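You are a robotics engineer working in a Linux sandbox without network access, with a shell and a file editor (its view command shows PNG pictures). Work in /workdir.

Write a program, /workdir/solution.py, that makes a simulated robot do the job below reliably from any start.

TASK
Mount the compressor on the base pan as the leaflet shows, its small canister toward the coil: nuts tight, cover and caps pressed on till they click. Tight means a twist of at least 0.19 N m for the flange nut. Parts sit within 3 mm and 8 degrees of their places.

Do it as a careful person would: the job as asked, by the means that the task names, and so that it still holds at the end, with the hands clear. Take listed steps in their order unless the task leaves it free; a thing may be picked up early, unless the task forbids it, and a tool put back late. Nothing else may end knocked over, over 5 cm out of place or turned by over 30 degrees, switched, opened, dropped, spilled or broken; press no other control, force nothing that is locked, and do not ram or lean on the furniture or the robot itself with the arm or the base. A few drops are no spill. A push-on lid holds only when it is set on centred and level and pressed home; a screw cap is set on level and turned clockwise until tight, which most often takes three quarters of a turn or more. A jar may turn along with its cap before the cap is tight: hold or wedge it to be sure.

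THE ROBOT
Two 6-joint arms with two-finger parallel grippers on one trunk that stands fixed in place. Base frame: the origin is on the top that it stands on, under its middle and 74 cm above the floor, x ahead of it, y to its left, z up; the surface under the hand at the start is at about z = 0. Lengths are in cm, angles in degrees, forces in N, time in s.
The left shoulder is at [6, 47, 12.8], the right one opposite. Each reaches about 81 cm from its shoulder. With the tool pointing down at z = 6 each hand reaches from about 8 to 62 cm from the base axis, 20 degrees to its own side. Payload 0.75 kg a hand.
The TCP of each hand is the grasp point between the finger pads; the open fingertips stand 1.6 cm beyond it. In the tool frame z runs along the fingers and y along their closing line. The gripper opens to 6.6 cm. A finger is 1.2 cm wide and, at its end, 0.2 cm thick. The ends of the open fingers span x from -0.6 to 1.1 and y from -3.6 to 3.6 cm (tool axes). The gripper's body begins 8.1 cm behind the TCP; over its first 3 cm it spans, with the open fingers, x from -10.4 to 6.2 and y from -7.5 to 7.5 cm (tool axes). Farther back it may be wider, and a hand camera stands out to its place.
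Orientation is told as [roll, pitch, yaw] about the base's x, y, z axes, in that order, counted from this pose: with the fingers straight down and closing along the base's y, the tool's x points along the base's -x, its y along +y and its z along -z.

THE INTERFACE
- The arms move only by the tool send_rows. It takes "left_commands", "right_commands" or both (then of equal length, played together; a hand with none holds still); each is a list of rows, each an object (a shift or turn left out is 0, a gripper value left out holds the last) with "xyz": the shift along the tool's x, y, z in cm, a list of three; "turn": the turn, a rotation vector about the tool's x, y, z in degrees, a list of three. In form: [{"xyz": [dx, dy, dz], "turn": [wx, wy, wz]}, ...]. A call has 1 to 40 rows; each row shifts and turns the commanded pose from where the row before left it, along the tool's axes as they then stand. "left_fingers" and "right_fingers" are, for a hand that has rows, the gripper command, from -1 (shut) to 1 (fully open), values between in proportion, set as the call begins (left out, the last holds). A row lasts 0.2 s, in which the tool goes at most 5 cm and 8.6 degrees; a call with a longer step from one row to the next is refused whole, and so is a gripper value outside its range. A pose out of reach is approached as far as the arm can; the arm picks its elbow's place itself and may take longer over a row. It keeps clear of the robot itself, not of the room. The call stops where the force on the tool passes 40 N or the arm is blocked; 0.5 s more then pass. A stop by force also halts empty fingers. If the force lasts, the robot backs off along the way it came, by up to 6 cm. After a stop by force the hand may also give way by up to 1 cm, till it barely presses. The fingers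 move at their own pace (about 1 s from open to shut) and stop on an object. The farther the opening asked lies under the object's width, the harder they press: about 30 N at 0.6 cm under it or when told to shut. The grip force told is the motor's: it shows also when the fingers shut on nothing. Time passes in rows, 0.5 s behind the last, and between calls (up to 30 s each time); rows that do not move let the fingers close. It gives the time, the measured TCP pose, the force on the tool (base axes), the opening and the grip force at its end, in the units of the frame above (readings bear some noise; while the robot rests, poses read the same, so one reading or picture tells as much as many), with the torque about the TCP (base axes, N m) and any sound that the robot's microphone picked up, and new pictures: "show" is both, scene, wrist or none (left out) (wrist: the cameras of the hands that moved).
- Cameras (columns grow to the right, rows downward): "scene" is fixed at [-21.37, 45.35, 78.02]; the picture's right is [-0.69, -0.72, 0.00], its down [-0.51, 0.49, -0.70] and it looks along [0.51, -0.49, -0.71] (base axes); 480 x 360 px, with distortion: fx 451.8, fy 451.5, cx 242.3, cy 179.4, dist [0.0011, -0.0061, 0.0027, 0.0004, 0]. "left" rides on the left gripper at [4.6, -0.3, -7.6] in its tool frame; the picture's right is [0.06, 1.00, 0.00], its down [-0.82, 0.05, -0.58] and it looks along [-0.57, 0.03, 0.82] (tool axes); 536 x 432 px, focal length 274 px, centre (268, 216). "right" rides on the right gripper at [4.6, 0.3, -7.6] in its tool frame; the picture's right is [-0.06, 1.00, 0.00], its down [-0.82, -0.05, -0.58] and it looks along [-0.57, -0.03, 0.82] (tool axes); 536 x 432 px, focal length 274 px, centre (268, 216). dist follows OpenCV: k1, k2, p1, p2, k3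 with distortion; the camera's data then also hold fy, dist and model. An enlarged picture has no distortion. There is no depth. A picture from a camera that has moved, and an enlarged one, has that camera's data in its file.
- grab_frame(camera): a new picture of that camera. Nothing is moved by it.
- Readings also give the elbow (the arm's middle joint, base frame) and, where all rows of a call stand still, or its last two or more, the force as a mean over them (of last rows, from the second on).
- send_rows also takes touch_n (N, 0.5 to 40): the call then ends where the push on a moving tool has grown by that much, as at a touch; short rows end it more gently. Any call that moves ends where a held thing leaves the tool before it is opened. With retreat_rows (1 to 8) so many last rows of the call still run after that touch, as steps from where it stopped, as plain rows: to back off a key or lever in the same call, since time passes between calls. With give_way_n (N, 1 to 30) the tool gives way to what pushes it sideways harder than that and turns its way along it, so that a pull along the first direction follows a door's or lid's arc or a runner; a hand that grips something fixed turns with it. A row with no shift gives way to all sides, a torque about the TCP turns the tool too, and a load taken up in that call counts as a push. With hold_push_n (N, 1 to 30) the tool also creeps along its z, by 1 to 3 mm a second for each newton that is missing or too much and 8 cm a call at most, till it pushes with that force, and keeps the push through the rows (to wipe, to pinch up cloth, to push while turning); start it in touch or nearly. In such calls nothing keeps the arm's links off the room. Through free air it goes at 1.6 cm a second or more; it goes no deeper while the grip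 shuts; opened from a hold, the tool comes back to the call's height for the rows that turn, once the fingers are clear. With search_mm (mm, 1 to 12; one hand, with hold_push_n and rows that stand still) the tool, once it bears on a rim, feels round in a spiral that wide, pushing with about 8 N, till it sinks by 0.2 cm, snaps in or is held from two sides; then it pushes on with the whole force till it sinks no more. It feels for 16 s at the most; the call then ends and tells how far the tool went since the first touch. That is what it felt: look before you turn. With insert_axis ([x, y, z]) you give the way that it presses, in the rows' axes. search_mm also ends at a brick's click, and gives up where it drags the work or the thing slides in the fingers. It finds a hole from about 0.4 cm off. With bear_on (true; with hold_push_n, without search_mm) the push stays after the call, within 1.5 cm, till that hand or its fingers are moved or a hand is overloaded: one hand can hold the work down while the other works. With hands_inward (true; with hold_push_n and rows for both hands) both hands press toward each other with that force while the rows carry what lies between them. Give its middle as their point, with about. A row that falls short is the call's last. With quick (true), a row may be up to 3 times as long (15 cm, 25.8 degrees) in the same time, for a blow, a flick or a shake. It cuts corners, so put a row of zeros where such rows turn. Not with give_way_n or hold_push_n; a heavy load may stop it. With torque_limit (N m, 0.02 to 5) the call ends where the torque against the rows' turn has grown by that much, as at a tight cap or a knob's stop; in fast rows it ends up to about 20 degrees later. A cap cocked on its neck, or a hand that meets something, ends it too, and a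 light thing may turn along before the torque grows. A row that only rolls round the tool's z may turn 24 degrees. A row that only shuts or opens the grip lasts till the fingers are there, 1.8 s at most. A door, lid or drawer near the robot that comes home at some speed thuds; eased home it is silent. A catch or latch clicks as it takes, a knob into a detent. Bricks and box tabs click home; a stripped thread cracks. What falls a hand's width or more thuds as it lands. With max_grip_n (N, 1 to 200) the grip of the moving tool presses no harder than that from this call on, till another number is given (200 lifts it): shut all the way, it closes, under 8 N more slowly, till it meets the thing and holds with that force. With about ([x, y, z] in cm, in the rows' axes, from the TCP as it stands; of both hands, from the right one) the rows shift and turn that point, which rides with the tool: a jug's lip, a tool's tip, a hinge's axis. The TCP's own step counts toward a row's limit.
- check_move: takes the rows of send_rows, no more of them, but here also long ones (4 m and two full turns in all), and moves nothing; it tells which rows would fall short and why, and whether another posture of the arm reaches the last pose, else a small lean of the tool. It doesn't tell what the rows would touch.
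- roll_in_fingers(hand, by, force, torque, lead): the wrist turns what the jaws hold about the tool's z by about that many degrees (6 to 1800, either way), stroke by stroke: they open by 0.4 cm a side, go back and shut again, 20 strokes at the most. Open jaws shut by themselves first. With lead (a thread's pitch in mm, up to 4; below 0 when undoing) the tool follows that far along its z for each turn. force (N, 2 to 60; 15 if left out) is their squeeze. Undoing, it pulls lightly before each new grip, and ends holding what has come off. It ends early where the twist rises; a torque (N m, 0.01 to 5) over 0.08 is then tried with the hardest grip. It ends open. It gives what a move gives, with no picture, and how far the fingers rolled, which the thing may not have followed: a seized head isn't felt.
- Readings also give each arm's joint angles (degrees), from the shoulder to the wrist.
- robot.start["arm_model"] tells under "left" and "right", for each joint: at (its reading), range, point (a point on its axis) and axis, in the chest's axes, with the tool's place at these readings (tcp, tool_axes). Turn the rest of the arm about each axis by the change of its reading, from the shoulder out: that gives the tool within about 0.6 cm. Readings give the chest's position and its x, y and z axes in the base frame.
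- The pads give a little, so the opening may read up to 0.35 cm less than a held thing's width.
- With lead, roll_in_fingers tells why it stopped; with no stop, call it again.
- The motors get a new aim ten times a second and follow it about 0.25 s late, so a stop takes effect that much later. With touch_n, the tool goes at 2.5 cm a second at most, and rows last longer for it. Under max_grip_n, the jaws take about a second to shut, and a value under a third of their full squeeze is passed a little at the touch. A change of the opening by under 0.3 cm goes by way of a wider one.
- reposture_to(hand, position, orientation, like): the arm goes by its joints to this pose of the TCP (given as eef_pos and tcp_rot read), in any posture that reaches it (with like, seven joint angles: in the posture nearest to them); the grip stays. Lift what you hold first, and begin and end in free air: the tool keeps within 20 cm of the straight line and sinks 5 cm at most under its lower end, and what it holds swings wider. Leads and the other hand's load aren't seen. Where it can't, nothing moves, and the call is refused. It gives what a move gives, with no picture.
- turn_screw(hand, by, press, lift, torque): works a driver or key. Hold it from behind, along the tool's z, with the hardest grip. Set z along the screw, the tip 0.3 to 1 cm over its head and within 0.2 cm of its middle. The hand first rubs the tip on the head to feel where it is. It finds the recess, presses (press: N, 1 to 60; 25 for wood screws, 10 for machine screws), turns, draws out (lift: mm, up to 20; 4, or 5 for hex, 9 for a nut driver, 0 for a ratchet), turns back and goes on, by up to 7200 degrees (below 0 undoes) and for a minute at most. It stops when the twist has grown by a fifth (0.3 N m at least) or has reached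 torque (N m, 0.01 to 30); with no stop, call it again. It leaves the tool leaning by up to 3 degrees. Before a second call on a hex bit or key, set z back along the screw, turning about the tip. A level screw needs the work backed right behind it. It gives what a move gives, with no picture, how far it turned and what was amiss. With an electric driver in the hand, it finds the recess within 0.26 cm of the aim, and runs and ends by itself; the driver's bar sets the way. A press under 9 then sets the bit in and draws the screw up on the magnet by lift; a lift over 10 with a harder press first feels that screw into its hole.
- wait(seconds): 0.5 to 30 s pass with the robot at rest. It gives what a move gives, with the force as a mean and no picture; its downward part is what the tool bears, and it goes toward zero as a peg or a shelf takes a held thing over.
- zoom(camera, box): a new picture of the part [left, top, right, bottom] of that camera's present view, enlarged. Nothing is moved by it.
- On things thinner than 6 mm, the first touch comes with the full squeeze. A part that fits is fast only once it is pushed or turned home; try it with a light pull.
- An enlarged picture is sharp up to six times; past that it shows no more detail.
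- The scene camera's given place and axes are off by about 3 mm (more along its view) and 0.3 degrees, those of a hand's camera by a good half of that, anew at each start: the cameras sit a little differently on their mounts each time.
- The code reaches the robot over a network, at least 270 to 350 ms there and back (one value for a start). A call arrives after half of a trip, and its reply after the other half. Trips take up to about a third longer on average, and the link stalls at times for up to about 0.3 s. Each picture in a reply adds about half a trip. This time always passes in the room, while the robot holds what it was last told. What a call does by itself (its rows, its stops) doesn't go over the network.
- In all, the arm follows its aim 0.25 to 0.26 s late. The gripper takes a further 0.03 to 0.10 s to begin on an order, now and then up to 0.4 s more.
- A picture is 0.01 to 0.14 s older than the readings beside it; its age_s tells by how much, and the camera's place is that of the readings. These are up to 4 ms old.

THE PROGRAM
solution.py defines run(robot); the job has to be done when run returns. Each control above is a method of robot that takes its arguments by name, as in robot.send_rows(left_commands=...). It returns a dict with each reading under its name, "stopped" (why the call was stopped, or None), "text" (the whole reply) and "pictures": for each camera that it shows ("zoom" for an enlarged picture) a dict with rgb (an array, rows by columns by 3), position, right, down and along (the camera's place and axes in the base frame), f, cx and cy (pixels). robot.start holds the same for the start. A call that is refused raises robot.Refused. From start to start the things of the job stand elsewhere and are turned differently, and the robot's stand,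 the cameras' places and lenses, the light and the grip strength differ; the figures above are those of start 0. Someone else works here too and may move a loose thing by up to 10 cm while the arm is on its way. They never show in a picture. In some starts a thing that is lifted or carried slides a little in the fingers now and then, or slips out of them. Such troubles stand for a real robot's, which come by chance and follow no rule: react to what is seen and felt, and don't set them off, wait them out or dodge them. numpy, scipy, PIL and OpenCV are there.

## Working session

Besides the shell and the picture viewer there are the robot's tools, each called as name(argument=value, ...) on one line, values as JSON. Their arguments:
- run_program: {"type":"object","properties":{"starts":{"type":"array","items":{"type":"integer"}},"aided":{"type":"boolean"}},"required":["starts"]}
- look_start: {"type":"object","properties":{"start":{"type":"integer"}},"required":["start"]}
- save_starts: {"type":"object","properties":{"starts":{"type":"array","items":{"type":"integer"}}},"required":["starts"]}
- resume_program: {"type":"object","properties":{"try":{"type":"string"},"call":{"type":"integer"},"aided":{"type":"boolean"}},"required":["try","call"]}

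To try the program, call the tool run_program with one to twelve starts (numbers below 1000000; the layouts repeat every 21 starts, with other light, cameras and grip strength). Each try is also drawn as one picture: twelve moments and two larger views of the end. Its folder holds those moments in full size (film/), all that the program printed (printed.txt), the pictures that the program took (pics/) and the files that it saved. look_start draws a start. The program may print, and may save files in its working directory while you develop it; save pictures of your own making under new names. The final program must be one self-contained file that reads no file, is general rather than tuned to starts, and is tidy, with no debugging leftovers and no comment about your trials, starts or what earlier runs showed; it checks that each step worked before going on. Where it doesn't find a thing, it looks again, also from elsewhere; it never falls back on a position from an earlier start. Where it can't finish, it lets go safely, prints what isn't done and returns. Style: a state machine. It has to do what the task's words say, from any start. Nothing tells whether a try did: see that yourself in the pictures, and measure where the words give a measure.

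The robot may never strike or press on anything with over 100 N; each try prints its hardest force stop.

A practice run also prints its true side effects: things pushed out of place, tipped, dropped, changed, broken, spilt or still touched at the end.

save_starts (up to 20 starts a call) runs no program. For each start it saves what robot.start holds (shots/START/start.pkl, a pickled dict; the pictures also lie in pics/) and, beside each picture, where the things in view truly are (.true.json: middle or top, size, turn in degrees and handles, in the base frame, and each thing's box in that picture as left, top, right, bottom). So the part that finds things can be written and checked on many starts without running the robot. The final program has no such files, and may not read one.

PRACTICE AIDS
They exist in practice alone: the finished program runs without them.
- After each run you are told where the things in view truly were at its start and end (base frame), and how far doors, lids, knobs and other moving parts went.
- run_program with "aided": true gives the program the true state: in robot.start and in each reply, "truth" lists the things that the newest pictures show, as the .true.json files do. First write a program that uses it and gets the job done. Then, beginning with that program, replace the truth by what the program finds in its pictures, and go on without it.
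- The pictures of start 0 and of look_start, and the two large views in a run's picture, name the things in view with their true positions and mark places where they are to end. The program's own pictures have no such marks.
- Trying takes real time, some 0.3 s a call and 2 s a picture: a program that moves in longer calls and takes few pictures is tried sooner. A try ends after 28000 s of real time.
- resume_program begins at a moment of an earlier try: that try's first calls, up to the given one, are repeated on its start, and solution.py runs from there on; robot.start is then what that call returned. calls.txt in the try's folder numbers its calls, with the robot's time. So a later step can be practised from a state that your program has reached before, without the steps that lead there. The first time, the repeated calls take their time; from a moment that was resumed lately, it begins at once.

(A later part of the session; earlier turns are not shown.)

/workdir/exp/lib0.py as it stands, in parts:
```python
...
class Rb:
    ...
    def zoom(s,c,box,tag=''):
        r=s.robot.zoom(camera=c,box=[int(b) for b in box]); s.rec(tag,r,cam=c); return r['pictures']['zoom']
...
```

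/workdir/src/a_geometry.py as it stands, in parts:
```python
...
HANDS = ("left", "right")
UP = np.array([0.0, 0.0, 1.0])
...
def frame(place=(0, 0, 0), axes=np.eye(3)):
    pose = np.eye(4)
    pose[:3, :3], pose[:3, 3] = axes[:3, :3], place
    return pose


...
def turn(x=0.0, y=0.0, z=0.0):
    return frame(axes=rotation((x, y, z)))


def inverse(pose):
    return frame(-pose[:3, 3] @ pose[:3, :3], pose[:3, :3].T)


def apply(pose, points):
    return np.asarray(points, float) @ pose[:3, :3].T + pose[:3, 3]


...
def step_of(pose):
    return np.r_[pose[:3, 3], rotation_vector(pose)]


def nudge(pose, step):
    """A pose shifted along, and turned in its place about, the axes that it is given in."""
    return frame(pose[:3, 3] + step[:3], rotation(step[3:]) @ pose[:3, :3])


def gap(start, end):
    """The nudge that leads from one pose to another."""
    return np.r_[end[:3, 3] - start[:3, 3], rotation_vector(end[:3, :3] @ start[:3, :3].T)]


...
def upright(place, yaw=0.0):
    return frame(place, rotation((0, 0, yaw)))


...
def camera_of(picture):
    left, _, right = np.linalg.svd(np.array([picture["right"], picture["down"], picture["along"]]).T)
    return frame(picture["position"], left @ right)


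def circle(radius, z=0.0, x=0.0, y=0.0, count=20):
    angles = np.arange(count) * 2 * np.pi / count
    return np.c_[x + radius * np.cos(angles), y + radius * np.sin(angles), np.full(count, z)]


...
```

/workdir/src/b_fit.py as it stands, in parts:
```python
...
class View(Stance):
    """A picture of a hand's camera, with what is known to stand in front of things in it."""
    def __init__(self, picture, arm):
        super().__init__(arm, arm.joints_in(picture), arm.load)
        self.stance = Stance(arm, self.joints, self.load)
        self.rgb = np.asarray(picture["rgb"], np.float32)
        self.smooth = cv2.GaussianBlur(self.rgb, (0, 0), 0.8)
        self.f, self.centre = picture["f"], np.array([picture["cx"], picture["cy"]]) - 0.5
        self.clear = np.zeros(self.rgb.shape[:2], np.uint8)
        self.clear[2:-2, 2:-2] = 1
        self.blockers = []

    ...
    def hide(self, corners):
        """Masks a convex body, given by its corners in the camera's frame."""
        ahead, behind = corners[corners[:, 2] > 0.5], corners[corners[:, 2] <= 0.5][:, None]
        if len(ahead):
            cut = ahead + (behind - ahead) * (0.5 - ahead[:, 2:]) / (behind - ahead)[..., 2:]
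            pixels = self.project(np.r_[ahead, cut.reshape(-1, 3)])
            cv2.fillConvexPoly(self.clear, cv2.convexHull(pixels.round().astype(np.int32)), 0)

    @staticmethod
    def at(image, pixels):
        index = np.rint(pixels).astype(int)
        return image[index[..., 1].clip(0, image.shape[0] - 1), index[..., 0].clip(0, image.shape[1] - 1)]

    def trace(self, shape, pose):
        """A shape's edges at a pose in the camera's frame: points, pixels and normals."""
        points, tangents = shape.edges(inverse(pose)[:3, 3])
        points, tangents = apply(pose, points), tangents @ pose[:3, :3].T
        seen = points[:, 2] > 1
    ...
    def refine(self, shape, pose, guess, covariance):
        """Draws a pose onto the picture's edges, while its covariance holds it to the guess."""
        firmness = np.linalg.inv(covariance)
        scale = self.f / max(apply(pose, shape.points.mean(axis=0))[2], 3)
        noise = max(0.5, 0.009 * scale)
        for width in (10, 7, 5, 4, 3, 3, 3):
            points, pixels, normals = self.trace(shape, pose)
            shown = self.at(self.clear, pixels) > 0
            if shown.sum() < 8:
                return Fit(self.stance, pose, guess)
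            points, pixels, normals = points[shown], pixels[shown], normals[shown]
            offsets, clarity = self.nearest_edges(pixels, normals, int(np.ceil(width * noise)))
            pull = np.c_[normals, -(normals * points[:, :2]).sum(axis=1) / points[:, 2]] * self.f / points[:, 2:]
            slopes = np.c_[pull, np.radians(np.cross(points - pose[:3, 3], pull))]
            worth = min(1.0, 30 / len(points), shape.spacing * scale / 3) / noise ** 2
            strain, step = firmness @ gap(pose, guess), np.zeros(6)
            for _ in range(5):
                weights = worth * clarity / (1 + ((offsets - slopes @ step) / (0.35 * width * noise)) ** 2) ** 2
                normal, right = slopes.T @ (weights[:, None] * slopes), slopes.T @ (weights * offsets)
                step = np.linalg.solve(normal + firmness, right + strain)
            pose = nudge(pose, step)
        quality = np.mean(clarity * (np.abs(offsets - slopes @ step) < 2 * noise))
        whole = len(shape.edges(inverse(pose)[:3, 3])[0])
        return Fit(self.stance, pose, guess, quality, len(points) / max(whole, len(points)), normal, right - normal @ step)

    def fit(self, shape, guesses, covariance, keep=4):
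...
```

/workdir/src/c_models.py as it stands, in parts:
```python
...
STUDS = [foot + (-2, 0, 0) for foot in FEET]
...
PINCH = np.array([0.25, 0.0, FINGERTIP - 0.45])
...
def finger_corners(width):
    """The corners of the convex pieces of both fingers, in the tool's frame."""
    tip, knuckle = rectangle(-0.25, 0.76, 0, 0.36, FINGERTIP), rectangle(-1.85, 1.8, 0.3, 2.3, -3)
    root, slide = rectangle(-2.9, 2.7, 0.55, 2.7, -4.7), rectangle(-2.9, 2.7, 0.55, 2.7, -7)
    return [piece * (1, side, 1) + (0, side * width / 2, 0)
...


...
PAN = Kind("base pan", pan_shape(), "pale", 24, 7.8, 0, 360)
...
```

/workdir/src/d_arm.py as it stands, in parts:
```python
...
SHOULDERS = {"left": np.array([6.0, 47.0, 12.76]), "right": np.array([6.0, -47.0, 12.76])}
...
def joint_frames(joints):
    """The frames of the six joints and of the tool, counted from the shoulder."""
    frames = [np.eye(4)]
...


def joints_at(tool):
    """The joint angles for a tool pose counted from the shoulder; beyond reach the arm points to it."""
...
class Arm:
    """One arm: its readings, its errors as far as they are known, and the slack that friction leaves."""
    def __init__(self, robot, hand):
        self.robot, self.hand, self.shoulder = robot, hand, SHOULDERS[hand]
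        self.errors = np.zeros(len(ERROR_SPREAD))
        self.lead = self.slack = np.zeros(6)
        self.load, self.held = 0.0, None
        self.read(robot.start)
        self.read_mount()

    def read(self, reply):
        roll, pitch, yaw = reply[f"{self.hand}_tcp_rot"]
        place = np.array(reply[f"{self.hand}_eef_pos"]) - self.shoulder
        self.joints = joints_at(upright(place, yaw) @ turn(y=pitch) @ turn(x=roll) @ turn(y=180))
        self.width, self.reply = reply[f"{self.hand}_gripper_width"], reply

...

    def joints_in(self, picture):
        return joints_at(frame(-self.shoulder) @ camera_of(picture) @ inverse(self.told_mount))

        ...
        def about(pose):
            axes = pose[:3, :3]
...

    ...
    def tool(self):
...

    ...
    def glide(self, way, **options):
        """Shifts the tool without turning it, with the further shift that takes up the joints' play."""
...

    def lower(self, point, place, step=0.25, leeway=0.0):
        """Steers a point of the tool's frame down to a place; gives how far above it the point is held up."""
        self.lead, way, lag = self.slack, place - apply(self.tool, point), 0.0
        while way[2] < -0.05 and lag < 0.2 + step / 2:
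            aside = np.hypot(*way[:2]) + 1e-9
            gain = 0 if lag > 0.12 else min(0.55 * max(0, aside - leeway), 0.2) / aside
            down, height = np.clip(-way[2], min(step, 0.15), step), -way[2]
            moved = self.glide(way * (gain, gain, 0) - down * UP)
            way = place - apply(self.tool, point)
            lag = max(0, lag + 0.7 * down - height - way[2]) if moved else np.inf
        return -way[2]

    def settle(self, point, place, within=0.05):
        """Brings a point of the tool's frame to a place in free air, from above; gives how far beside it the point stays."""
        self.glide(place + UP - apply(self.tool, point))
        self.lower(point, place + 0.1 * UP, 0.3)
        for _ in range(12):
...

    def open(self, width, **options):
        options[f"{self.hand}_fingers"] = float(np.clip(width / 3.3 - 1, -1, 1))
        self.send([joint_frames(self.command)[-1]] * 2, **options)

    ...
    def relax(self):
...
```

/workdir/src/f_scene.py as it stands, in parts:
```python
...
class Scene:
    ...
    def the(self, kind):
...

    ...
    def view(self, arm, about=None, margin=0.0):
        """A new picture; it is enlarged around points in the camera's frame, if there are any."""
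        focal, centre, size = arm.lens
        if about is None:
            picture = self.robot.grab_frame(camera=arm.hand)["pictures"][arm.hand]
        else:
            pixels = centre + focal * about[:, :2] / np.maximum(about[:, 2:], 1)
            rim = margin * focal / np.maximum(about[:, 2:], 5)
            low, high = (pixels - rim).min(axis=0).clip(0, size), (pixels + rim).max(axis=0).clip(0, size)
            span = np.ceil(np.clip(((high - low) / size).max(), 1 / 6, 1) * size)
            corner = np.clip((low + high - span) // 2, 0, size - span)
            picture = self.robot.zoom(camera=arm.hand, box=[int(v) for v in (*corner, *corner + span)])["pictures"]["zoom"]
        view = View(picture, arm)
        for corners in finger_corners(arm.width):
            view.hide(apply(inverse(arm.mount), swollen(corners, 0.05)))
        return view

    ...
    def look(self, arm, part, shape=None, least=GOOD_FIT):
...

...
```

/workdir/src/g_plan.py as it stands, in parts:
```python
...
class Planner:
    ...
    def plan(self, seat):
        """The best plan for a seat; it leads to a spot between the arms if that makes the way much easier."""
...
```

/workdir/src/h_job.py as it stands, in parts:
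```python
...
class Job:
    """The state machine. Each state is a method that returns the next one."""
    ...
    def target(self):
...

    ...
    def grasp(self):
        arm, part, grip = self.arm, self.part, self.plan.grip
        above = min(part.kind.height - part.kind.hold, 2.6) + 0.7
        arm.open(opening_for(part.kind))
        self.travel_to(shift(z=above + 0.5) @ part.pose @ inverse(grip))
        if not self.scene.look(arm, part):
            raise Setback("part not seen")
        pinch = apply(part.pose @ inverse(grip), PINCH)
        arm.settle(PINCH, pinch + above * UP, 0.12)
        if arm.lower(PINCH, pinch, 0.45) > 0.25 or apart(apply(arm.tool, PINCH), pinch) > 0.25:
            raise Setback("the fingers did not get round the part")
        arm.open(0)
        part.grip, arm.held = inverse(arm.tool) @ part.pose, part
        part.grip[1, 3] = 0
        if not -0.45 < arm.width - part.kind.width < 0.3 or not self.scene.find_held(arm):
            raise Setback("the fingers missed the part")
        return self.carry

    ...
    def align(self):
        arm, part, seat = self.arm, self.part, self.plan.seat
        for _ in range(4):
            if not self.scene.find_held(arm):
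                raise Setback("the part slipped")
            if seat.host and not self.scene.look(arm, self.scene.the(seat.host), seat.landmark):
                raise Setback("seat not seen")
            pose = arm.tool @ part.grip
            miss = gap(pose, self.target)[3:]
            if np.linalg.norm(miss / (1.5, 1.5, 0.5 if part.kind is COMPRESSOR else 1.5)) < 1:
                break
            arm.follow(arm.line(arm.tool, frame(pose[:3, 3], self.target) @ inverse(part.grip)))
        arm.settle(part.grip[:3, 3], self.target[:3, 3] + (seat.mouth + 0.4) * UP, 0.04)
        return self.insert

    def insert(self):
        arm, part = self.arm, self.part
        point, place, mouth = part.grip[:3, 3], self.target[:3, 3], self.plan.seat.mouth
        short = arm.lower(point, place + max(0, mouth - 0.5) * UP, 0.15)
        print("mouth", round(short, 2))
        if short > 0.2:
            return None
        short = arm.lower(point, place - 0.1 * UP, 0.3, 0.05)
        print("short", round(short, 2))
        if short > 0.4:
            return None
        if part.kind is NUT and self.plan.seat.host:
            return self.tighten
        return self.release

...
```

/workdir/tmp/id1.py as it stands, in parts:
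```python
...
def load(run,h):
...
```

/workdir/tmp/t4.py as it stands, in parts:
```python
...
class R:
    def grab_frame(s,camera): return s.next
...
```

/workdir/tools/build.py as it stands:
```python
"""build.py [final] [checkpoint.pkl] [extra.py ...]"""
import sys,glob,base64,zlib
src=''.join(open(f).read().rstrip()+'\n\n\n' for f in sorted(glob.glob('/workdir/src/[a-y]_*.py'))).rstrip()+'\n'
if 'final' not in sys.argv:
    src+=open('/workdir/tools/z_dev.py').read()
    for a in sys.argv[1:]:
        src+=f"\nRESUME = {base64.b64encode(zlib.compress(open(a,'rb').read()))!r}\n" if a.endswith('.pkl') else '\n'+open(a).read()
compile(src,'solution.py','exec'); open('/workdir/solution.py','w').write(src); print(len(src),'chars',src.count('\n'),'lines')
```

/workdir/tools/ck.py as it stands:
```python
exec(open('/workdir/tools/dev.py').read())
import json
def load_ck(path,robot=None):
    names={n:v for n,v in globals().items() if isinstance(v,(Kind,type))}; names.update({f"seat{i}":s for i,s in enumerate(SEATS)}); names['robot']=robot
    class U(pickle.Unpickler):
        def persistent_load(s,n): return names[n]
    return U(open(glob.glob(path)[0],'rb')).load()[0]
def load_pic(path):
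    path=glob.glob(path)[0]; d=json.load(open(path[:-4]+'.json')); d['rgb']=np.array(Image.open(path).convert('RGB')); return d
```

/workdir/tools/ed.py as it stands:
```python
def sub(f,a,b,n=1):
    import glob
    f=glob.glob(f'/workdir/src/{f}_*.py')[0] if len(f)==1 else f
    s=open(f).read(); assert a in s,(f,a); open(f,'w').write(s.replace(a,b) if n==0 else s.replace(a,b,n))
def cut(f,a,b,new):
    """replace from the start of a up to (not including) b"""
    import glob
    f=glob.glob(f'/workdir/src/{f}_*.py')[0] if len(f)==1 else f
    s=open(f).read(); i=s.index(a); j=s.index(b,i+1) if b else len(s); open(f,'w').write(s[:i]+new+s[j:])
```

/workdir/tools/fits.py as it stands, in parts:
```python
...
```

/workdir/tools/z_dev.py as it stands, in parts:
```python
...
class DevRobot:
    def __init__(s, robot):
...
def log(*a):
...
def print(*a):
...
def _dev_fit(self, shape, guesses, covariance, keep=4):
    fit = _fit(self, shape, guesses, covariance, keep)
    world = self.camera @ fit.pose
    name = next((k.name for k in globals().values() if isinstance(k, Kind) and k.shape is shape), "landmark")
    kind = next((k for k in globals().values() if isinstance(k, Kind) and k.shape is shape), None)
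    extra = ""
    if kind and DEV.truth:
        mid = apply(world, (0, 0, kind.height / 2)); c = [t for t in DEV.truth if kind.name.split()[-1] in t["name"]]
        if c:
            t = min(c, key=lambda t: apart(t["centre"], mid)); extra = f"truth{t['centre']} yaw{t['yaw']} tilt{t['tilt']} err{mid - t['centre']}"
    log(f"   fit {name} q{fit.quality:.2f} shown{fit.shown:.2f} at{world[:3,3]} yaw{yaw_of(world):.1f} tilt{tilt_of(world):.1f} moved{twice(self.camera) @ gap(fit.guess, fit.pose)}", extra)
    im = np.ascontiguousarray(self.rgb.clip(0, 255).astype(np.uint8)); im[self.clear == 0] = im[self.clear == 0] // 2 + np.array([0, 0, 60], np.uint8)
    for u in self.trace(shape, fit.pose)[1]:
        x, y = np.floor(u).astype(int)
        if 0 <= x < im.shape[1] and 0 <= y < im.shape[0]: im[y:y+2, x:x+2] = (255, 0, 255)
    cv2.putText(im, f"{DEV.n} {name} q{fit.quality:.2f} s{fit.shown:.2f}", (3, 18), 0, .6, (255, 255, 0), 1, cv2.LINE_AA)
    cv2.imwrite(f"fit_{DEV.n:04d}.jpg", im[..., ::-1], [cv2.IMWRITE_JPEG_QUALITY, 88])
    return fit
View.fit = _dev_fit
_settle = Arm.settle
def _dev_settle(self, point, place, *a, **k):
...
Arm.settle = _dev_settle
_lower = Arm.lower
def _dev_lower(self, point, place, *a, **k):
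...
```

```bash
cd /workdir && W=260 tools/lg 028 | grep -v -e lower -e settle; W=420 tools/mv 028 | grep search
```

```text
[56] STATE insert grommet right w2.27
[67] !! stopped in row 3 (right hand): it sank and bears again, or is held from two sides; the commanded pose is now the measured one ['the right tool went since the first touch: [-0.15, -0.62, -2.77]', 'stopped in row 3 (right hand): it sank and bears again, 
[67] RES 0 0 3 touch [0.06 0.07 0.16] end [-0.07 -0.46 -2.6 ] time_s: 133.5 stopped in row 3 (right hand): it sank and bears again, or is held from two sides; the commanded pose is now the measured one
[68] fit grommet q0.85 s0.76 at[31.67 4.3 0.88] yaw151.4 tilt2.7 moved[-0.01 -0.01 0. -0.36 0.46 0.02] truth[31.8, 4.7, 1.6] yaw-85.0 tilt3 err[-0.15 -0.44 0.08]
[68] [{'name': 'base pan', 'centre': [30.9, -0.3, 3.9], 'size': [24.0, 20.0, 7.8], 'yaw': -90.0, 'tilt': 0, 'foot_top_z': [0.0, 7.8]}]
[80] !! stopped in row 3 (right hand): it sank and bears again, or is held from two sides; the commanded pose is now the measured one ['the right tool went since the first touch: [-0.18, -0.68, -2.82]', 'stopped in row 3 (right hand): it sank and bears again, 
[80] RES 0 0 6 touch [0. 0.07 0.17] end [-0.1 -0.52 -2.63] time_s: 159.4 stopped in row 3 (right hand): it sank and bears again, or is held from two sides; the commanded pose is now the measured one
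[81] fit grommet q0.86 s0.80 at[31.6 4.19 0.86] yaw151.9 tilt2.8 moved[-0.05 -0.04 0.01 -2.02 2.25 0.22] truth[31.7, 4.6, 1.6] yaw-84.0 tilt3 err[-0.1 -0.45 0.06]
[81] [{'name': 'base pan', 'centre': [30.9, -0.4, 3.9], 'size': [24.0, 20.0, 7.8], 'yaw': -89.0, 'tilt': 0, 'foot_top_z': [0.0, 7.8]}]
[93] !! stopped in row 3 (right hand): it sank and bears again, or is held from two sides; the commanded pose is now the measured one ['the right tool went since the first touch: [-0.33, -0.39, -1.32]', 'stopped in row 3 (right hand): it sank and bears again, 
[93] RES 0.2 -0.15 6 touch [0.19 -0.09 0.19] end [-0.11 -0.45 -1.14] time_s: 184.9 stopped in row 3 (right hand): it sank and bears again, or is held from two sides; the commanded pose is now the measured one
[94] fit grommet q0.84 s0.77 at[31.49 4.22 2.34] yaw152.1 tilt3.2 moved[-0.08 -0.06 -0.02 -2.85 3.25 0.42] truth[31.7, 4.7, 3.1] yaw-82.0 tilt3 err[-0.17 -0.49 0.04]
[94] [{'name': 'base pan', 'centre': [30.9, -0.3, 3.9], 'size': [24.0, 20.0, 7.8], 'yaw': -89.0, 'tilt': 0, 'foot_top_z': [0.0, 7.8]}]
[106] !! stopped in row 3 (right hand): it sank and bears again, or is held from two sides; the commanded pose is now the measured one ['the right tool went since the first touch: [-0.04, -0.76, -2.76]', 'stopped in row 3 (right hand): it sank and bears again,
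[106] RES -0.2 -0.15 6 touch [-0.13 -0.03 0.14] end [-0.16 -0.73 -2.6 ] time_s: 217.1 stopped in row 3 (right hand): it sank and bears again, or is held from two sides; the commanded pose is now the measured one
[107] fit grommet q0.77 s0.77 at[31.45 3.93 0.88] yaw153.2 tilt4.3 moved[-0.01 -0.01 -0. -0.25 0.34 0.04] truth[31.6, 4.3, 1.6] yaw-80.0 tilt4 err[-0.12 -0.42 0.08]
[107] [{'name': 'base pan', 'centre': [30.9, -0.7, 3.9], 'size': [24.0, 20.0, 7.8], 'yaw': -88.0, 'tilt': 0, 'foot_top_z': [0.0, 7.8]}]
[125] !! stopped in row 3 (right hand): it sank and bears again, or is held from two sides; the commanded pose is now the measured one ['the right tool went since the first touch: [-0.19, 0.45, -1.59]', 'stopped in row 3 (right hand): it sank and bears again, 
[125] RES 0 -0.35 6 touch [0.15 -0.28 0.16] end [-0.05 0.28 -1.39] time_s: 255.1 stopped in row 3 (right hand): it sank and bears again, or is held from two sides; the commanded pose is now the measured one
[126] fit grommet q0.92 s0.75 at[31.53 4.91 2.06] yaw154.3 tilt6.8 moved[-0.01 -0.01 0.01 -0.5 0.7 0.12] truth[31.7, 5.3, 2.8] yaw-78.0 tilt7 err[-0.13 -0.47 0.06]
[126] [{'name': 'base pan', 'centre': [31.0, 0.3, 3.9], 'size': [24.0, 20.0, 7.8], 'yaw': -88.0, 'tilt': 0, 'foot_top_z': [0.0, 7.8]}]
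[140] RES 0.15 0 10 touch [0.21 0.18 0.15] end [0.5 0.42 0.01] time_s: 287.5 None
[141] fit grommet q0.98 s0.74 at[32.08 5.08 3.49] yaw154.4 tilt7.2 moved[-0.01 -0. -0. -0.12 0.28 0.03] truth[32.3, 5.5, 4.2] yaw-78.0 tilt7 err[-0.19 -0.51 0.08]
[141] [{'name': 'base pan', 'centre': [31.0, 1.4, 3.9], 'size': [24.0, 20.0, 7.8], 'yaw': -89.0, 'tilt': 0, 'foot_top_z': [0.0, 7.8]}]
67 r rows3 [0. 0. 0. 0. 0. 0.] {'hold_push_n': 6 'search_mm': 3 'insert_axis': [-0.2023032461172839 0.0008228653340671354 0.9793225819427692]} pos[31.72 4.02 2.59] F[-1.3 -4.6 0.8] T[0.03 -0.03 -0.02] w2.22 g32.7 stopped in row 3 (right hand): it sank and bears again or is held from two sides; the commanded pose is now the measured one ['the right tool went since the first touch: [-0.15 -0.62 -2.77]' 'stopped in row 
80 r rows3 [0. 0. 0. 0. 0. 0.] {'hold_push_n': 6 'search_mm': 6 'insert_axis': [-0.2423861777617222 0.02852263578916344 0.9697604859333574]} pos[31.64 3.88 2.52] F[-1.5 -1.5 0.5] T[0.11 -0.06 0.03] w2.24 g33.7 stopped in row 3 (right hand): it sank and bears again or is held from two sides; the commanded pose is now the measured one ['the right tool went since the first touch: [-0.18 -0.68 -2.82]' 'stopped in row 3 (
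93 r rows3 [0. 0. 0. 0. 0. 0.] {'hold_push_n': 6 'search_mm': 6 'insert_axis': [-0.27443603501397273 0.05310459036050045 0.9601378886224899]} pos[31.63 3.93 3.99] F[3.7 8.6 -1.8] T[-0.1 -0.04 -0.11] w2.22 g32.9 stopped in row 3 (right hand): it sank and bears again or is held from two sides; the commanded pose is now the measured one ['the right tool went since the first touch: [-0.33 -0.39 -1.32]' 'stopped in row 3 
106 r rows3 [0. 0. 0. 0. 0. 0.] {'hold_push_n': 6 'search_mm': 6 'insert_axis': [-0.30383414919809226 0.07415595340490824 0.9498345668355518]} pos[31.53 3.55 2.46] F[-1.8 -3.0 0.7] T[0.07 -0.1 -0.05] w2.22 g33.1 stopped in row 3 (right hand): it sank and bears again or is held from two sides; the commanded pose is now the measured one ['the right tool went since the first touch: [-0.04 -0.76 -2.76]' 'stopped in row 3
125 r rows3 [0. 0. 0. 0. 0. 0.] {'hold_push_n': 6 'search_mm': 6 'insert_axis': [-0.3289883186264482 0.09872920247391088 0.9391587889096329]} pos[31.6 4.45 3.58] F[-2.2 -3.2 -0.9] T[0.03 -0.1 -0.05] w2.21 g33.1 stopped in row 3 (right hand): it sank and bears again or is held from two sides; the commanded pose is now the measured one ['the right tool went since the first touch: [-0.19 0.45 -1.59]' 'stopped in row 3 (
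140 r rows3 [0. 0. 0. 0. 0. 0.] {'hold_push_n': 3 'search_mm': 10 'insert_axis': [-0.37454591254561825 0.14634965325944824 0.915585680527065]} pos[32.13 4.58 4.96] F[-5.1 -13.2 6.5] T[0.14 -0.03 -0.03] w2.21 g33.6 None ['the right tool went since the first touch: [0.26 0.27 -0.12]']
```

```bash
cd /workdir && cat > exp/x3.py <<'E'
def align(self):
    arm, part, seat = self.arm, self.part, self.plan.seat; pan=self.scene.the(PAN); L=[]
    R=joint_frames(arm.joints)[0][:3,:3]; self.scene.calibration.solve=lambda:None
    rng=np.random.default_rng(0); home=arm.tool[:3,3].copy()+.3*UP
    ways=[(0,0,0)]+[w for a in np.eye(3) for w in (.4*a,0*a,-.4*a,0*a)]+[(-1.5,0,0),(-1,0,0),(0,2,0),(1,2.5,0),(2.5,2.5,0),(4,2.5,0),(2.5,2.5,0),(1,2.5,0),(0,0,0),(0,-2,0),(1,-2.5,0),(2.5,-2.5,0),(4,-2.5,0),(2.5,-2.5,0),(2.5,-2.5,-1),(2.5,-2.5,1),(2.5,-2.5,3)]
    for w in ways:
        if L: arm.glide(home+R@w-arm.tool[:3,3])
        ok=self.scene.look(arm,pan,seat.landmark); top=apply(pan.pose,STUDS[0]+3.2*UP); L.append((arm.joints,top,pan.mark.latest.pose))
        if ok: log('RES',np.array(w),(top-L[0][1])@R,'slack',arm.slack[:5],'q%.2f'%pan.mark.latest.quality)
Job.align=align
E
python3 tools/build.py runs/026_start8/ck_0048_align.pkl exp/x3.py
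```

```text
165753 chars 1598 lines
```

resume_program(try="026_start8", call=48, aided=true)

```text
start 8: the program ran to its end; ended at 165 s after 59 calls; force stops 0; side effects: cp grommet1 is still touched; picture: runs/029_start8/film.png
truly, at the start (base frame, cm): compressor middle [29.0, 24.8, 6.4], turned -174.0 degrees; rubber grommet middle [14.2, -3.3, 0.8], turned -8.0 degrees; rubber grommet middle [13.5, -29.0, 0.8], turned 123.0 degrees; rubber grommet middle [9.4, -18.3, 0.8], turned -144.0 degrees; overload protector middle [18.1, 41.0, 0.7], turned 86.0 degrees; flange nut middle [30.8, -20.0, 0.5], turned -156.0 degrees; flange nut middle [30.9, -33.8, 0.5], turned -163.0 degrees; flange nut middle [17.3, -17.1, 0.5], turned 56.0 degrees; terminal cover middle [11.5, 13.4, 1.2], turned -146.0 degrees; red pipe cap middle [36.8, 38.2, 0.8], turned -4.0 degrees; blue pipe cap middle [31.7, 42.9, 0.8], turned 107.0 degrees; nut driver middle [33.0, -39.0, 9.3], turned -90.0 degrees; base pan middle [31.0, 0.0, 3.9], turned -90.0 degrees; leaflet middle [61.0, -10.7, 13.3], turned -81.0 degrees
truly, at the end (base frame, cm): compressor middle [29.0, 24.8, 6.4], turned -174.0 degrees; rubber grommet middle [14.2, -3.3, 0.8], turned -8.0 degrees; rubber grommet middle [33.2, 4.6, 8.9], turned -85.0 degrees; rubber grommet middle [9.4, -18.3, 0.8], turned -144.0 degrees; overload protector middle [18.1, 41.0, 0.7], turned 86.0 degrees; flange nut middle [30.9, -33.8, 0.5], turned -163.0 degrees; flange nut middle [17.3, -17.1, 0.5], turned 56.0 degrees; terminal cover middle [11.5, 13.4, 1.2], turned -146.0 degrees; red pipe cap middle [36.8, 38.2, 0.8], turned -4.0 degrees; blue pipe cap middle [31.7, 42.9, 0.8], turned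 107.0 degrees; base pan middle [31.0, 0.0, 3.9], turned -90.0 degrees; leaflet middle [61.0, -10.7, 13.3], turned -81.0 degrees; nut driver middle [33.0, -39.0, 9.3], turned -90.0 degrees
```

```bash
cd /workdir && tools/lg 029 | grep -v "fit "
```

```text
[48] STATE align grommet right w2.27
[49] RES [0 0 0] [0. 0. 0.] slack [0.29 0.84 -0.57 -0.12 0.14] q0.99
[51] RES [0.4 0. 0. ] [0.01 0.01 -0.01] slack [0.29 0.84 -0.57 -0.05 0.14] q0.97
[53] RES [0. 0. 0.] [0.01 0.02 -0.01] slack [0.29 -0.85 0.57 -0.06 0.14] q0.98
[55] RES [-0.4 -0. -0. ] [-0. 0.02 -0.02] slack [-0.04 -0.84 0.57 -0.1 -0.14] q0.98
[57] RES [0. 0. 0.] [-0.01 -0.01 -0. ] slack [-0.29 0.84 -0.57 0.01 -0.14] q0.99
[59] RES [0. 0.4 0. ] [0. -0.02 -0.01] slack [0.29 0.84 -0.57 -0.12 0.14] q0.96
[61] RES [0. 0. 0.] [0. 0.02 0.01] slack [-0.29 -0.32 0.55 0.02 0.14] q0.98
[63] RES [-0. -0.4 -0. ] [-0.02 -0. -0.03] slack [-0.29 -0.34 0.57 0.03 0.14] q0.98
[65] RES [0. 0. 0.] [-0.01 -0.01 -0.03] slack [0.29 0.46 0.13 -0.12 -0.01] q0.97
[67] RES [0. 0. 0.4] [-0.03 0.01 -0.01] slack [-0.29 0.52 -0.57 -0.04 0.14] q0.97
[69] RES [0. 0. 0.] [0. 0.01 -0.04] slack [0.29 -0.41 0.57 -0.12 -0.14] q0.99
[71] RES [-0. -0. -0.4] [-0. -0. 0.] slack [-0.29 0.03 0.57 0.05 -0.14] q0.99
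[73] RES [0. 0. 0.] [-0. 0.02 -0.01] slack [-0.29 0.77 -0.57 0.12 0.14] q0.97
[75] RES [-1.5 0. 0. ] [-0.01 0. 0.04] slack [0.29 -0.84 0.57 0.1 -0.14] q0.99
[77] RES [-1 0 0] [0. 0.03 0.05] slack [-0.29 0.82 -0.57 0.12 -0.01] q0.98
[79] RES [0 2 0] [0.02 0.02 0. ] slack [0.29 0.82 -0.57 -0.12 0.14] q0.98
[81] RES [1. 2.5 0. ] [0.04 -0.01 0.08] slack [0.29 0.84 -0.57 -0.03 0.14] q0.96
[83] RES [2.5 2.5 0. ] [0.01 -0.02 0.01] slack [-0.29 0.86 -0.57 0.12 0.14] q0.95
[85] RES [4. 2.5 0. ] [-0.04 -0.02 0.05] slack [0.29 0.88 -0.57 0.12 0.14] q0.97
[87] RES [2.5 2.5 0. ] [-0.04 -0.02 0. ] slack [-0.29 -0.9 0.57 0.12 -0.14] q0.96
[89] RES [1. 2.5 0. ] [0.01 0.01 0.06] slack [0.29 -0.88 0.57 -0.12 -0.14] q0.96
[91] RES [0 0 0] [-0.02 0.02 -0.02] slack [-0.29 -0.86 0.57 0.12 -0.14] q0.98
[93] RES [0 -2 0] [0. -0. 0.05] slack [-0.29 -0.84 0.57 0.12 -0.14] q0.96
[95] RES [1. -2.5 0. ] [0.01 0.01 0.06] slack [-0.29 0.84 -0.57 0.12 0.14] q0.91
```

```bash
cd /workdir && cat > exp/x4.py <<'E'
def insert(self):
    arm, part, seat = self.arm, self.part, self.plan.seat; pan=self.scene.the(PAN)
    point, place, mouth = part.grip[:3, 3], self.target[:3, 3], self.plan.seat.mouth
    def snap():
        g=inverse(arm.mount)@part.grip; v=self.scene.view(arm,apply(g,circle(.6,1.6)),.2)
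        im=np.ascontiguousarray((255*(v.rgb/255)**.6).astype(np.uint8))
        for s,p,c in((part.kind.shape,g,(255,0,255)),(seat.landmark,inverse(v.camera)@pan.pose,(0,255,0))):
            for u in v.trace(s,p)[1]: cv2.circle(im,tuple(np.rint(u).astype(int)),1,c,-1)
        cv2.putText(im,str(apply(arm.tool,point)-place-mouth*UP),(3,18),0,.7,(255,255,0),1,cv2.LINE_AA); cv2.imwrite(f"fit_{DEV.n:04d}.jpg",im[...,::-1])
        log('RES',apply(arm.tool,point)-place-mouth*UP,[(t['centre']) for t in DEV.truth if 'pan' in t['name'] or t['centre'][2]>2 and 'grom' in t['name']],arm.reply['right_force'])
    snap()
    for k in range(5): arm.glide(-.15*UP); snap()
Job.insert=insert
E
python3 tools/build.py runs/026_start8/ck_0056_insert.pkl exp/x4.py
```

```text
166937 chars 1601 lines
```

resume_program(try="026_start8", call=56, aided=true)

```text
start 8: the program ran to its end; ended at 121 s after 11 calls; force stops 0; side effects: cp grommet1 is still touched; picture: runs/030_start8/film.png
truly, at the start (base frame, cm): compressor middle [29.0, 24.8, 6.4], turned -174.0 degrees; rubber grommet middle [14.2, -3.3, 0.8], turned -8.0 degrees; rubber grommet middle [13.5, -29.0, 0.8], turned 123.0 degrees; rubber grommet middle [9.4, -18.3, 0.8], turned -144.0 degrees; overload protector middle [18.1, 41.0, 0.7], turned 86.0 degrees; flange nut middle [30.8, -20.0, 0.5], turned -156.0 degrees; flange nut middle [30.9, -33.8, 0.5], turned -163.0 degrees; flange nut middle [17.3, -17.1, 0.5], turned 56.0 degrees; terminal cover middle [11.5, 13.4, 1.2], turned -146.0 degrees; red pipe cap middle [36.8, 38.2, 0.8], turned -4.0 degrees; blue pipe cap middle [31.7, 42.9, 0.8], turned 107.0 degrees; nut driver middle [33.0, -39.0, 9.3], turned -90.0 degrees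; base pan middle [31.0, 0.0, 3.9], turned -90.0 degrees; leaflet middle [61.0, -10.7, 13.3], turned -81.0 degrees
truly, at the end (base frame, cm): compressor middle [29.0, 24.8, 6.4], turned -174.0 degrees; rubber grommet middle [14.2, -3.3, 0.8], turned -8.0 degrees; rubber grommet middle [31.9, 5.3, 4.3], turned -86.0 degrees; rubber grommet middle [9.4, -18.3, 0.8], turned -144.0 degrees; overload protector middle [18.1, 41.0, 0.7], turned 86.0 degrees; flange nut middle [30.9, -33.8, 0.5], turned -163.0 degrees; flange nut middle [17.3, -17.1, 0.5], turned 56.0 degrees; terminal cover middle [11.5, 13.4, 1.2], turned -146.0 degrees; red pipe cap middle [36.8, 38.2, 0.8], turned -4.0 degrees; blue pipe cap middle [31.7, 42.9, 0.8], turned 107.0 degrees; base pan middle [31.0, 0.0, 3.9], turned -90.0 degrees; leaflet middle [61.0, -10.7, 13.3], turned -81.0 degrees; nut driver middle [33.0, -39.0, 9.3], turned -90.0 degrees
```

```bash
cd /workdir && tools/lg 030; python3 tools/fits.py 030 0-100
```

```text
[56] STATE insert grommet right w2.27
[57] RES [0.03 -0.01 0.34] [[31.9, 5.2, 4.5], [31.0, 0.0, 3.9]] [-6.2, -13.8, -0.6]
[59] RES [0.05 0.1 0.36] [[32.0, 5.3, 4.5], [31.0, 0.0, 3.9]] [3.5, 7.4, 1.6]
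[61] RES [0.04 0.06 0.14] [[32.0, 5.3, 4.3], [31.0, 0.0, 3.9]] [2.9, 7.2, 1.9]
[63] RES [0.04 0.07 0.13] [[32.0, 5.3, 4.3], [31.0, 0.0, 3.9]] [4.0, 11.0, 7.5]
[65] RES [0.05 0.08 0.14] [[32.0, 5.3, 4.3], [31.0, 0.0, 3.9]] [3.2, 10.4, 7.0]
[67] RES [0.04 0.08 0.14] [[31.9, 5.3, 4.3], [31.0, 0.0, 3.9]] [3.6, 7.6, 9.8]
```

View /workdir/tmp/m.png

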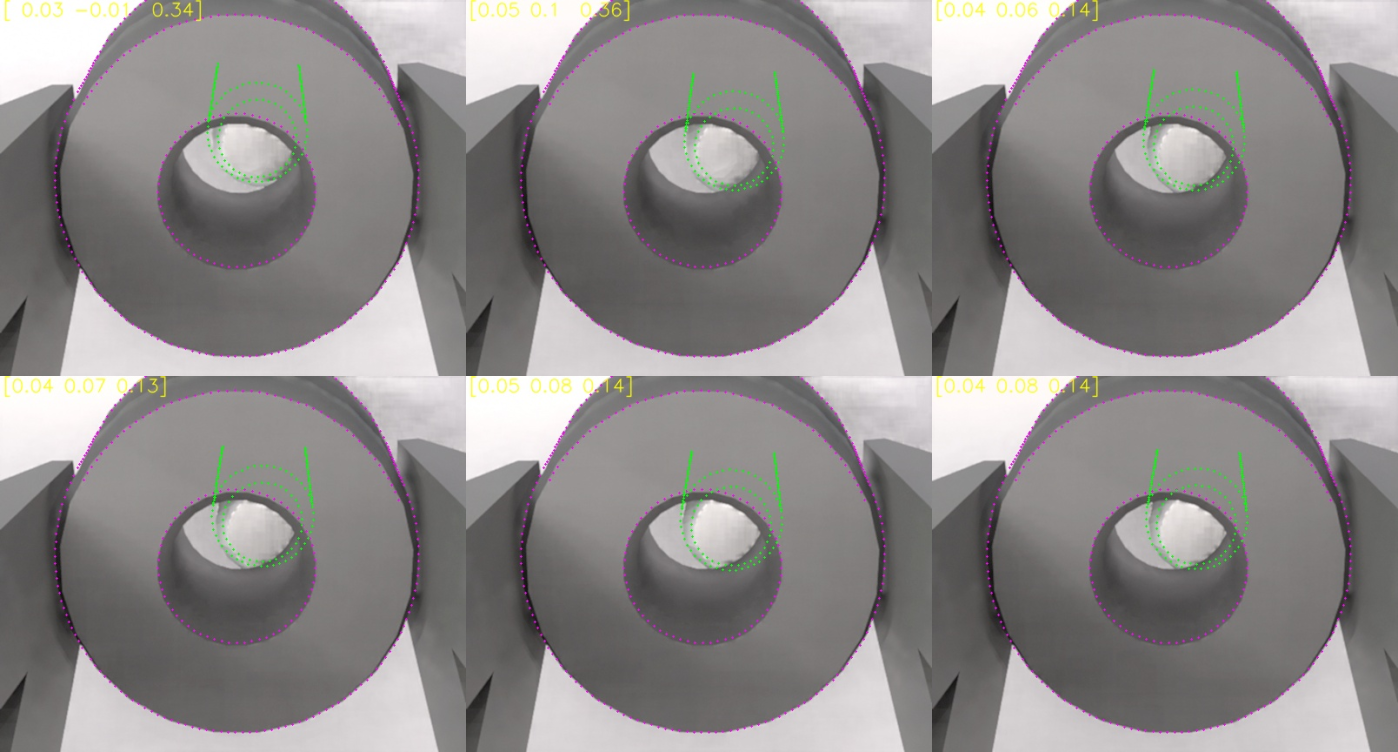

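```bash
cd /workdir && cat > tmp/a.py <<'E'
exec(open('/workdir/tools/ck.py').read())
j=load_ck('runs/026*/ck_0056_insert.pkl'); pan=j.scene.the(PAN)
print(step_of(pan.pose),step_of(pan.mark.pose)); g=j.arm.tool@j.part.grip; print(g[:3,3],g[:3,2],apply(pan.pose,STUDS[0]+3.2*UP),j.target[:3,3]); print(apply(inverse(g)@pan.pose,STUDS[0]+3.2*UP))
pic=load_pic(sorted(glob.glob('runs/030*/pics/*zoom.png'))[-6]); print({k:v for k,v in pic.items() if k!='rgb'})
E
python3 tmp/a.py
```

```text
[30.857 -0.422  0.267 -0.002 -0.005  0.307] [30.811 -0.428  0.278  0.005 -0.016  0.335]
[31.758  4.591  3.805] [-0.007 -0.005  1.   ] [31.73   4.606  3.466] [31.73   4.606  0.566]
[ 0.033  0.003 -0.338]
{'position': [34.39, 6.65, 13.89], 'right': [0.5341, -0.8443, 0.044], 'down': [-0.7793, -0.4715, 0.4127], 'along': [-0.3277, -0.2547, -0.9098], 'f': 1628.6, 'cx': 285.9, 'cy': 466.1, 'age_s': 0.032}
```

```bash
cd /workdir && cat > tmp/a.py <<'E'
exec(open('/workdir/tools/ck.py').read())
j=load_ck('runs/026*/ck_0056_insert.pkl'); a=j.arm
print('told',step_of(a.told_mount),'mount',step_of(a.mount)); print('left told',step_of(j.arms[0].told_mount))
print('reading',a.joints,a.shoulder+joint_frames(a.joints)[-1][:3,3])
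for f in sorted(glob.glob('runs/030*/pics/*zoom.png'))[-6:]:
    q=a.joints_in(load_pic(f)); print(f[-12:],q,a.shoulder+joint_frames(q)[-1][:3,3])
E
python3 tmp/a.py; tools/mv 030 | grep pos | cut -c1-90; tools/mv 026 1 4 | cut -c1-150
```

```text
told [  4.602   0.344  -7.547 -26.99  -28.485  90.321] mount [  4.548   0.309  -7.67  -27.001 -28.523  90.122]
left told [  4.659  -0.305  -7.701 -28.132 -26.488  83.726]
reading [  66.08    44.825   54.103   -8.249   73.751 -148.224] [31.87  4.55  5.57]
073_zoom.png [  66.127   45.135   53.445   -8.233   73.92  -148.186] [31.898  4.737  5.62 ]
075_zoom.png [  66.15    45.167   53.449   -8.228   73.64  -148.098] [31.909  4.833  5.599]
077_zoom.png [  66.139   45.074   54.021   -8.229   73.185 -148.002] [31.884  4.764  5.39 ]
079_zoom.png [  66.15    45.001   54.176   -8.258   73.024 -147.939] [31.881  4.765  5.386]
082_zoom.png [  66.157   44.769   54.634   -8.316   72.471 -147.842] [31.894  4.788  5.389]
084_zoom.png [  66.201   44.622   54.945   -8.443   72.2   -147.632] [31.881  4.775  5.381]
58 r rows1 [-0.26 0.11 -0.05 0. 0. 0. ] pos[31.89 4.66 5.59] F[3.5 7.4 1.6] T[-0.08 0.03 0
60 r rows1 [-0.05 -0.01 0.22 0. 0. 0. ] pos[31.88 4.62 5.37] F[2.9 7.2 1.9] T[-0.06 0.07 0
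62 r rows1 [-0.05 -0.01 0.22 0. 0. 0. ] pos[31.88 4.63 5.36] F[4.0 11.0 7.5] T[-0.12 0.16 
64 r rows1 [-0.05 -0.01 0.22 0. 0. 0. ] pos[31.88 4.62 5.36] F[3.2 10.4 7.0] T[-0.12 0.07 
66 r rows1 [-0.05 -0.01 0.22 0. 0. 0. ] pos[31.87 4.62 5.36] F[3.6 7.6 9.8] T[-0.17 0.07 0
1 l rows9 [4.06 18.62 1.25 0.1 -0.7 0.1 ] pos[28.0 45.95 30.04] F[3.3 -1.2 5.6] T[-0.01 0.05 0.03] w6.6 g0.1
2 l rows2 [0. 0. 0. 0. 0. 0.] {'show': 'wrist' 'left_fingers': 1.0} pos[27.97 45.96 29.99] F[4.1 -1.1 4.1] T[-0.01 -0.04 0.07] w6.6 g0.1
3 r rows6 [11.15 1.19 -10.34 -0.2 -0.4 0.2 ] pos[28.14 -46.0 29.98] F[4.4 -0.4 4.3] T[-0.05 -0.08 0.09] w6.62 g0.0
4 r rows2 [0. 0. 0. 0. 0. 0.] {'show': 'wrist' 'right_fingers': 1.0} pos[28.08 -45.99 29.96] F[4.1 -0.8 2.9] T[-0.01 -0.05 0.1] w6.62 g0.1
```

```bash
cd /workdir && cat > tmp/a.py <<'E'
exec(open('/workdir/tools/ck.py').read())
for s in (3,9):
    L=pickle.load(open(f'runs/013_start{s}/log.pkl','rb')); print(L[0]['r'].keys(), L[0]['r']['text'][:200])
    for h in HANDS:
        A=[];b=[]
        for e in L:
            if e['h']!=h: continue
            T=frame(SHOULDERS[h])@joint_frames(e['q'])[-1]; C=camera_of(e['r']['pictures'][h]); ja=np.array(e['reply'][h+'_joint angles'])
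            print(h,step_of(inverse(T)@C),(np.abs(e['q'])-np.abs(ja[[0,1,3,4,5,6]])).round(2)); A.append(np.c_[T[:3,:3],np.eye(3)]); b.append(C[:3,3]-T[:3,3])
        x,res,*_=np.linalg.lstsq(np.vstack(A),np.hstack(b),rcond=None); print(x,np.sqrt(res/9))
import glob
M=[]
for f in sorted(glob.glob('shots/*/start.pkl')):
    d=pickle.load(open(f,'rb'))
    class R: start=d
    M.append(np.r_[step_of(Arm(R,'left').told_mount),step_of(Arm(R,'right').told_mount)])
print(np.mean(M,0),np.std(M,0),len(M))
E
python3 tmp/a.py
```

```text
dict_keys(['stopped', 'text', 'taken', 'truth', 'pictures']) taken
left [  4.58   -0.294  -7.679 -28.152 -26.514  83.475] [0.05 0.07 0.07 0.03 0.05 0.12]
left [  4.693  -0.254  -7.626 -27.948 -26.404  83.83 ] [-0.03  0.07  0.07 -0.02  0.02  0.04]
left [  4.623  -0.314  -7.68  -28.125 -26.345  83.453] [-0.07  0.08 -0.02  0.   -0.    0.04]
left [  4.588  -0.29   -7.678 -28.111 -26.606  83.472] [ 0.02  0.02  0.03  0.02  0.07 -0.  ]
left [  4.64   -0.201  -7.669 -28.139 -26.396  83.824] [-0.04  0.02  0.02  0.08  0.12  0.03]
[ 4.623 -0.282 -7.523  0.015 -0.005  0.15 ] [0.028]
right [  4.665   0.374  -7.582 -26.782 -28.648  90.306] [-0.03  0.12  0.08  0.04 -0.06 -0.02]
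right [  4.589   0.212  -7.558 -26.896 -28.445  90.045] [-0.07  0.09  0.02 -0.01  0.04 -0.03]
right [  4.576   0.346  -7.578 -26.775 -28.496  90.335] [-0.05  0.13  0.17  0.02 -0.15 -0.07]
right [  4.771   0.435  -7.541 -27.132 -28.685  90.38 ] [-0.04  0.03 -0.02  0.05  0.06  0.03]
right [  4.564   0.277  -7.595 -26.903 -28.545  90.003] [ 0.03 -0.02 -0.03 -0.    0.05 -0.03]
[ 4.657  0.303 -7.643 -0.051  0.092 -0.069] [0.042]
dict_keys(['stopped', 'text', 'taken', 'truth', 'pictures']) taken
left [  4.564  -0.296  -7.675 -28.099 -26.385  83.563] [-0.06  0.09  0.11  0.   -0.02  0.07]
left [  4.691  -0.273  -7.66  -27.975 -26.384  83.851] [ 0.01  0.01  0.02  0.02  0.01 -0.08]
left [  4.633  -0.238  -7.672 -28.245 -26.272  83.303] [ 0.07  0.09  0.07  0.02 -0.04 -0.16]
left [  4.591  -0.309  -7.702 -28.088 -26.53   83.457] [0.11 0.14 0.1  0.1  0.01 0.05]
left [  4.764  -0.186  -7.651 -28.275 -26.29   83.974] [ 0.   -0.05  0.05  0.04  0.1   0.  ]
[ 4.649 -0.284 -7.545  0.057  0.003  0.139] [0.03]
right [  4.679   0.332  -7.571 -26.947 -28.564  90.261] [ 0.02  0.01  0.07  0.09 -0.08  0.08]
right [  4.571   0.166  -7.617 -26.713 -28.265  89.894] [-0.02  0.02  0.07 -0.04 -0.04 -0.07]
right [  4.606   0.413  -7.543 -26.759 -28.745  90.403] [-0.08  0.15  0.07 -0.02 -0.05 -0.05]
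right [  4.714   0.371  -7.558 -26.842 -28.695  90.395] [ 0.03  0.13  0.15  0.02 -0.12  0.05]
right [  4.61    0.273  -7.541 -26.935 -28.425  89.715] [ 0.03 -0.03  0.04 -0.04  0.01 -0.06]
[ 4.656  0.284 -7.631 -0.058  0.08  -0.064] [0.036]
[  4.645  -0.279  -7.679 -28.103 -26.434  83.636   4.644   0.289  -7.564 -26.908 -28.515  90.211] [0.039 0.041 0.016 0.073 0.062 0.06  0.056 0.054 0.015 0.058 0.06  0.049] 20
```

```bash
cd /workdir && cat > tmp/e.py <<'E'
exec(open('/workdir/tools/ed.py').read())
sub('d','''        self.lead = self.slack = np.zeros(6)
        self.load''','''        self.lead = self.slack = self.bias = np.zeros(6)
        self.load''')
sub('d','''joints_at(upright(place, yaw) @ turn(y=pitch) @ turn(x=roll) @ turn(y=180))''','''joints_at(nudge(upright(place, yaw) @ turn(y=pitch) @ turn(x=roll) @ turn(y=180), self.bias))''')
cut('d','    def joints_in(','    @staticmethod\n    def bending','''    def picture(self, window=None):
        """A picture taken at rest. From here on the readings are made to agree with the place that it gives."""
        self.read(self.robot.wait(seconds=0.5))
        if window is None:
            picture = self.robot.grab_frame(camera=self.hand)["pictures"][self.hand]
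        else:
            picture = self.robot.zoom(camera=self.hand, box=window)["pictures"]["zoom"]
        tool = frame(-self.shoulder) @ camera_of(picture) @ inverse(self.told_mount)
        self.bias, self.joints = self.bias + gap(joint_frames(self.joints)[-1], tool), joints_at(tool)
        return picture

''')
sub('b','super().__init__(arm, arm.joints_in(picture), arm.load)','super().__init__(arm, arm.joints, arm.load)')
cut('f','        focal, centre, size = arm.lens\n','        for corners in finger_corners(arm.width):','''        (focal, centre, size), window = arm.lens, None
        if about is not None:
            pixels = centre + focal * about[:, :2] / np.maximum(about[:, 2:], 1)
            rim = margin * focal / np.maximum(about[:, 2:], 5)
            low, high = (pixels - rim).min(axis=0).clip(0, size), (pixels + rim).max(axis=0).clip(0, size)
            span = np.ceil(np.clip(((high - low) / size).max(), 1 / 6, 1) * size)
            corner = np.clip((low + high - span) // 2, 0, size - span)
            window = [int(value) for value in (*corner, *corner + span)]
        view = View(arm.picture(window), arm)
''')
cut('d','    def lower(','    def open(','''    def lower(self, point, place, step=0.25, leeway=0.0):
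        """Steers a point of the tool's frame down to a place; gives how far above it the point is held up."""
        self.lead, way, lag = self.slack, place - apply(self.tool, point), 0.0
        while way[2] < -0.05 and lag < 0.2 + step / 2:
            aside = np.hypot(*way[:2]) + 1e-9
            gain = 0 if lag > 0.12 else np.interp(aside - leeway, (0, 0.1, 0.4), (0, 0.045, 0.3)) / aside
            down, height = np.clip(-way[2], min(step, 0.15), step), -way[2]
            moved = self.glide(way * (gain, gain, 0) - down * UP)
            way = place - apply(self.tool, point)
            lag = max(0, lag + 0.7 * down - height - way[2]) if moved else np.inf
        return -way[2]

    def bring(self, point, place):
        return self.glide(place - apply(self.tool, point))

''')
sub('h','''        arm.settle(PINCH, pinch + above * UP, 0.12)
''','''        arm.bring(PINCH, pinch + (above + 0.4) * UP)
''')
sub('h','''        arm.settle(part.grip[:3, 3], self.target[:3, 3] + (seat.mouth + 0.4) * UP, 0.04)
''','')
cut('h','        short = arm.lower(point, place + max','        short = arm.lower(point, place - 0.1','''        for _ in range(5):
            arm.bring(point, place + (mouth + 1.2) * UP)
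            arm.lower(point, place + (mouth + 0.3) * UP, 0.25)
            if arm.lower(point, place + max(0, mouth - 0.5) * UP, 0.2) < 0.2:
                break
            arm.relax()
        else:
            return None
''')
cut('/workdir/tools/z_dev.py','_settle = Arm.settle','_lower = Arm.lower','')
E
python3 tmp/e.py; python3 tools/build.py
```

```text
75928 chars 1583 lines
```

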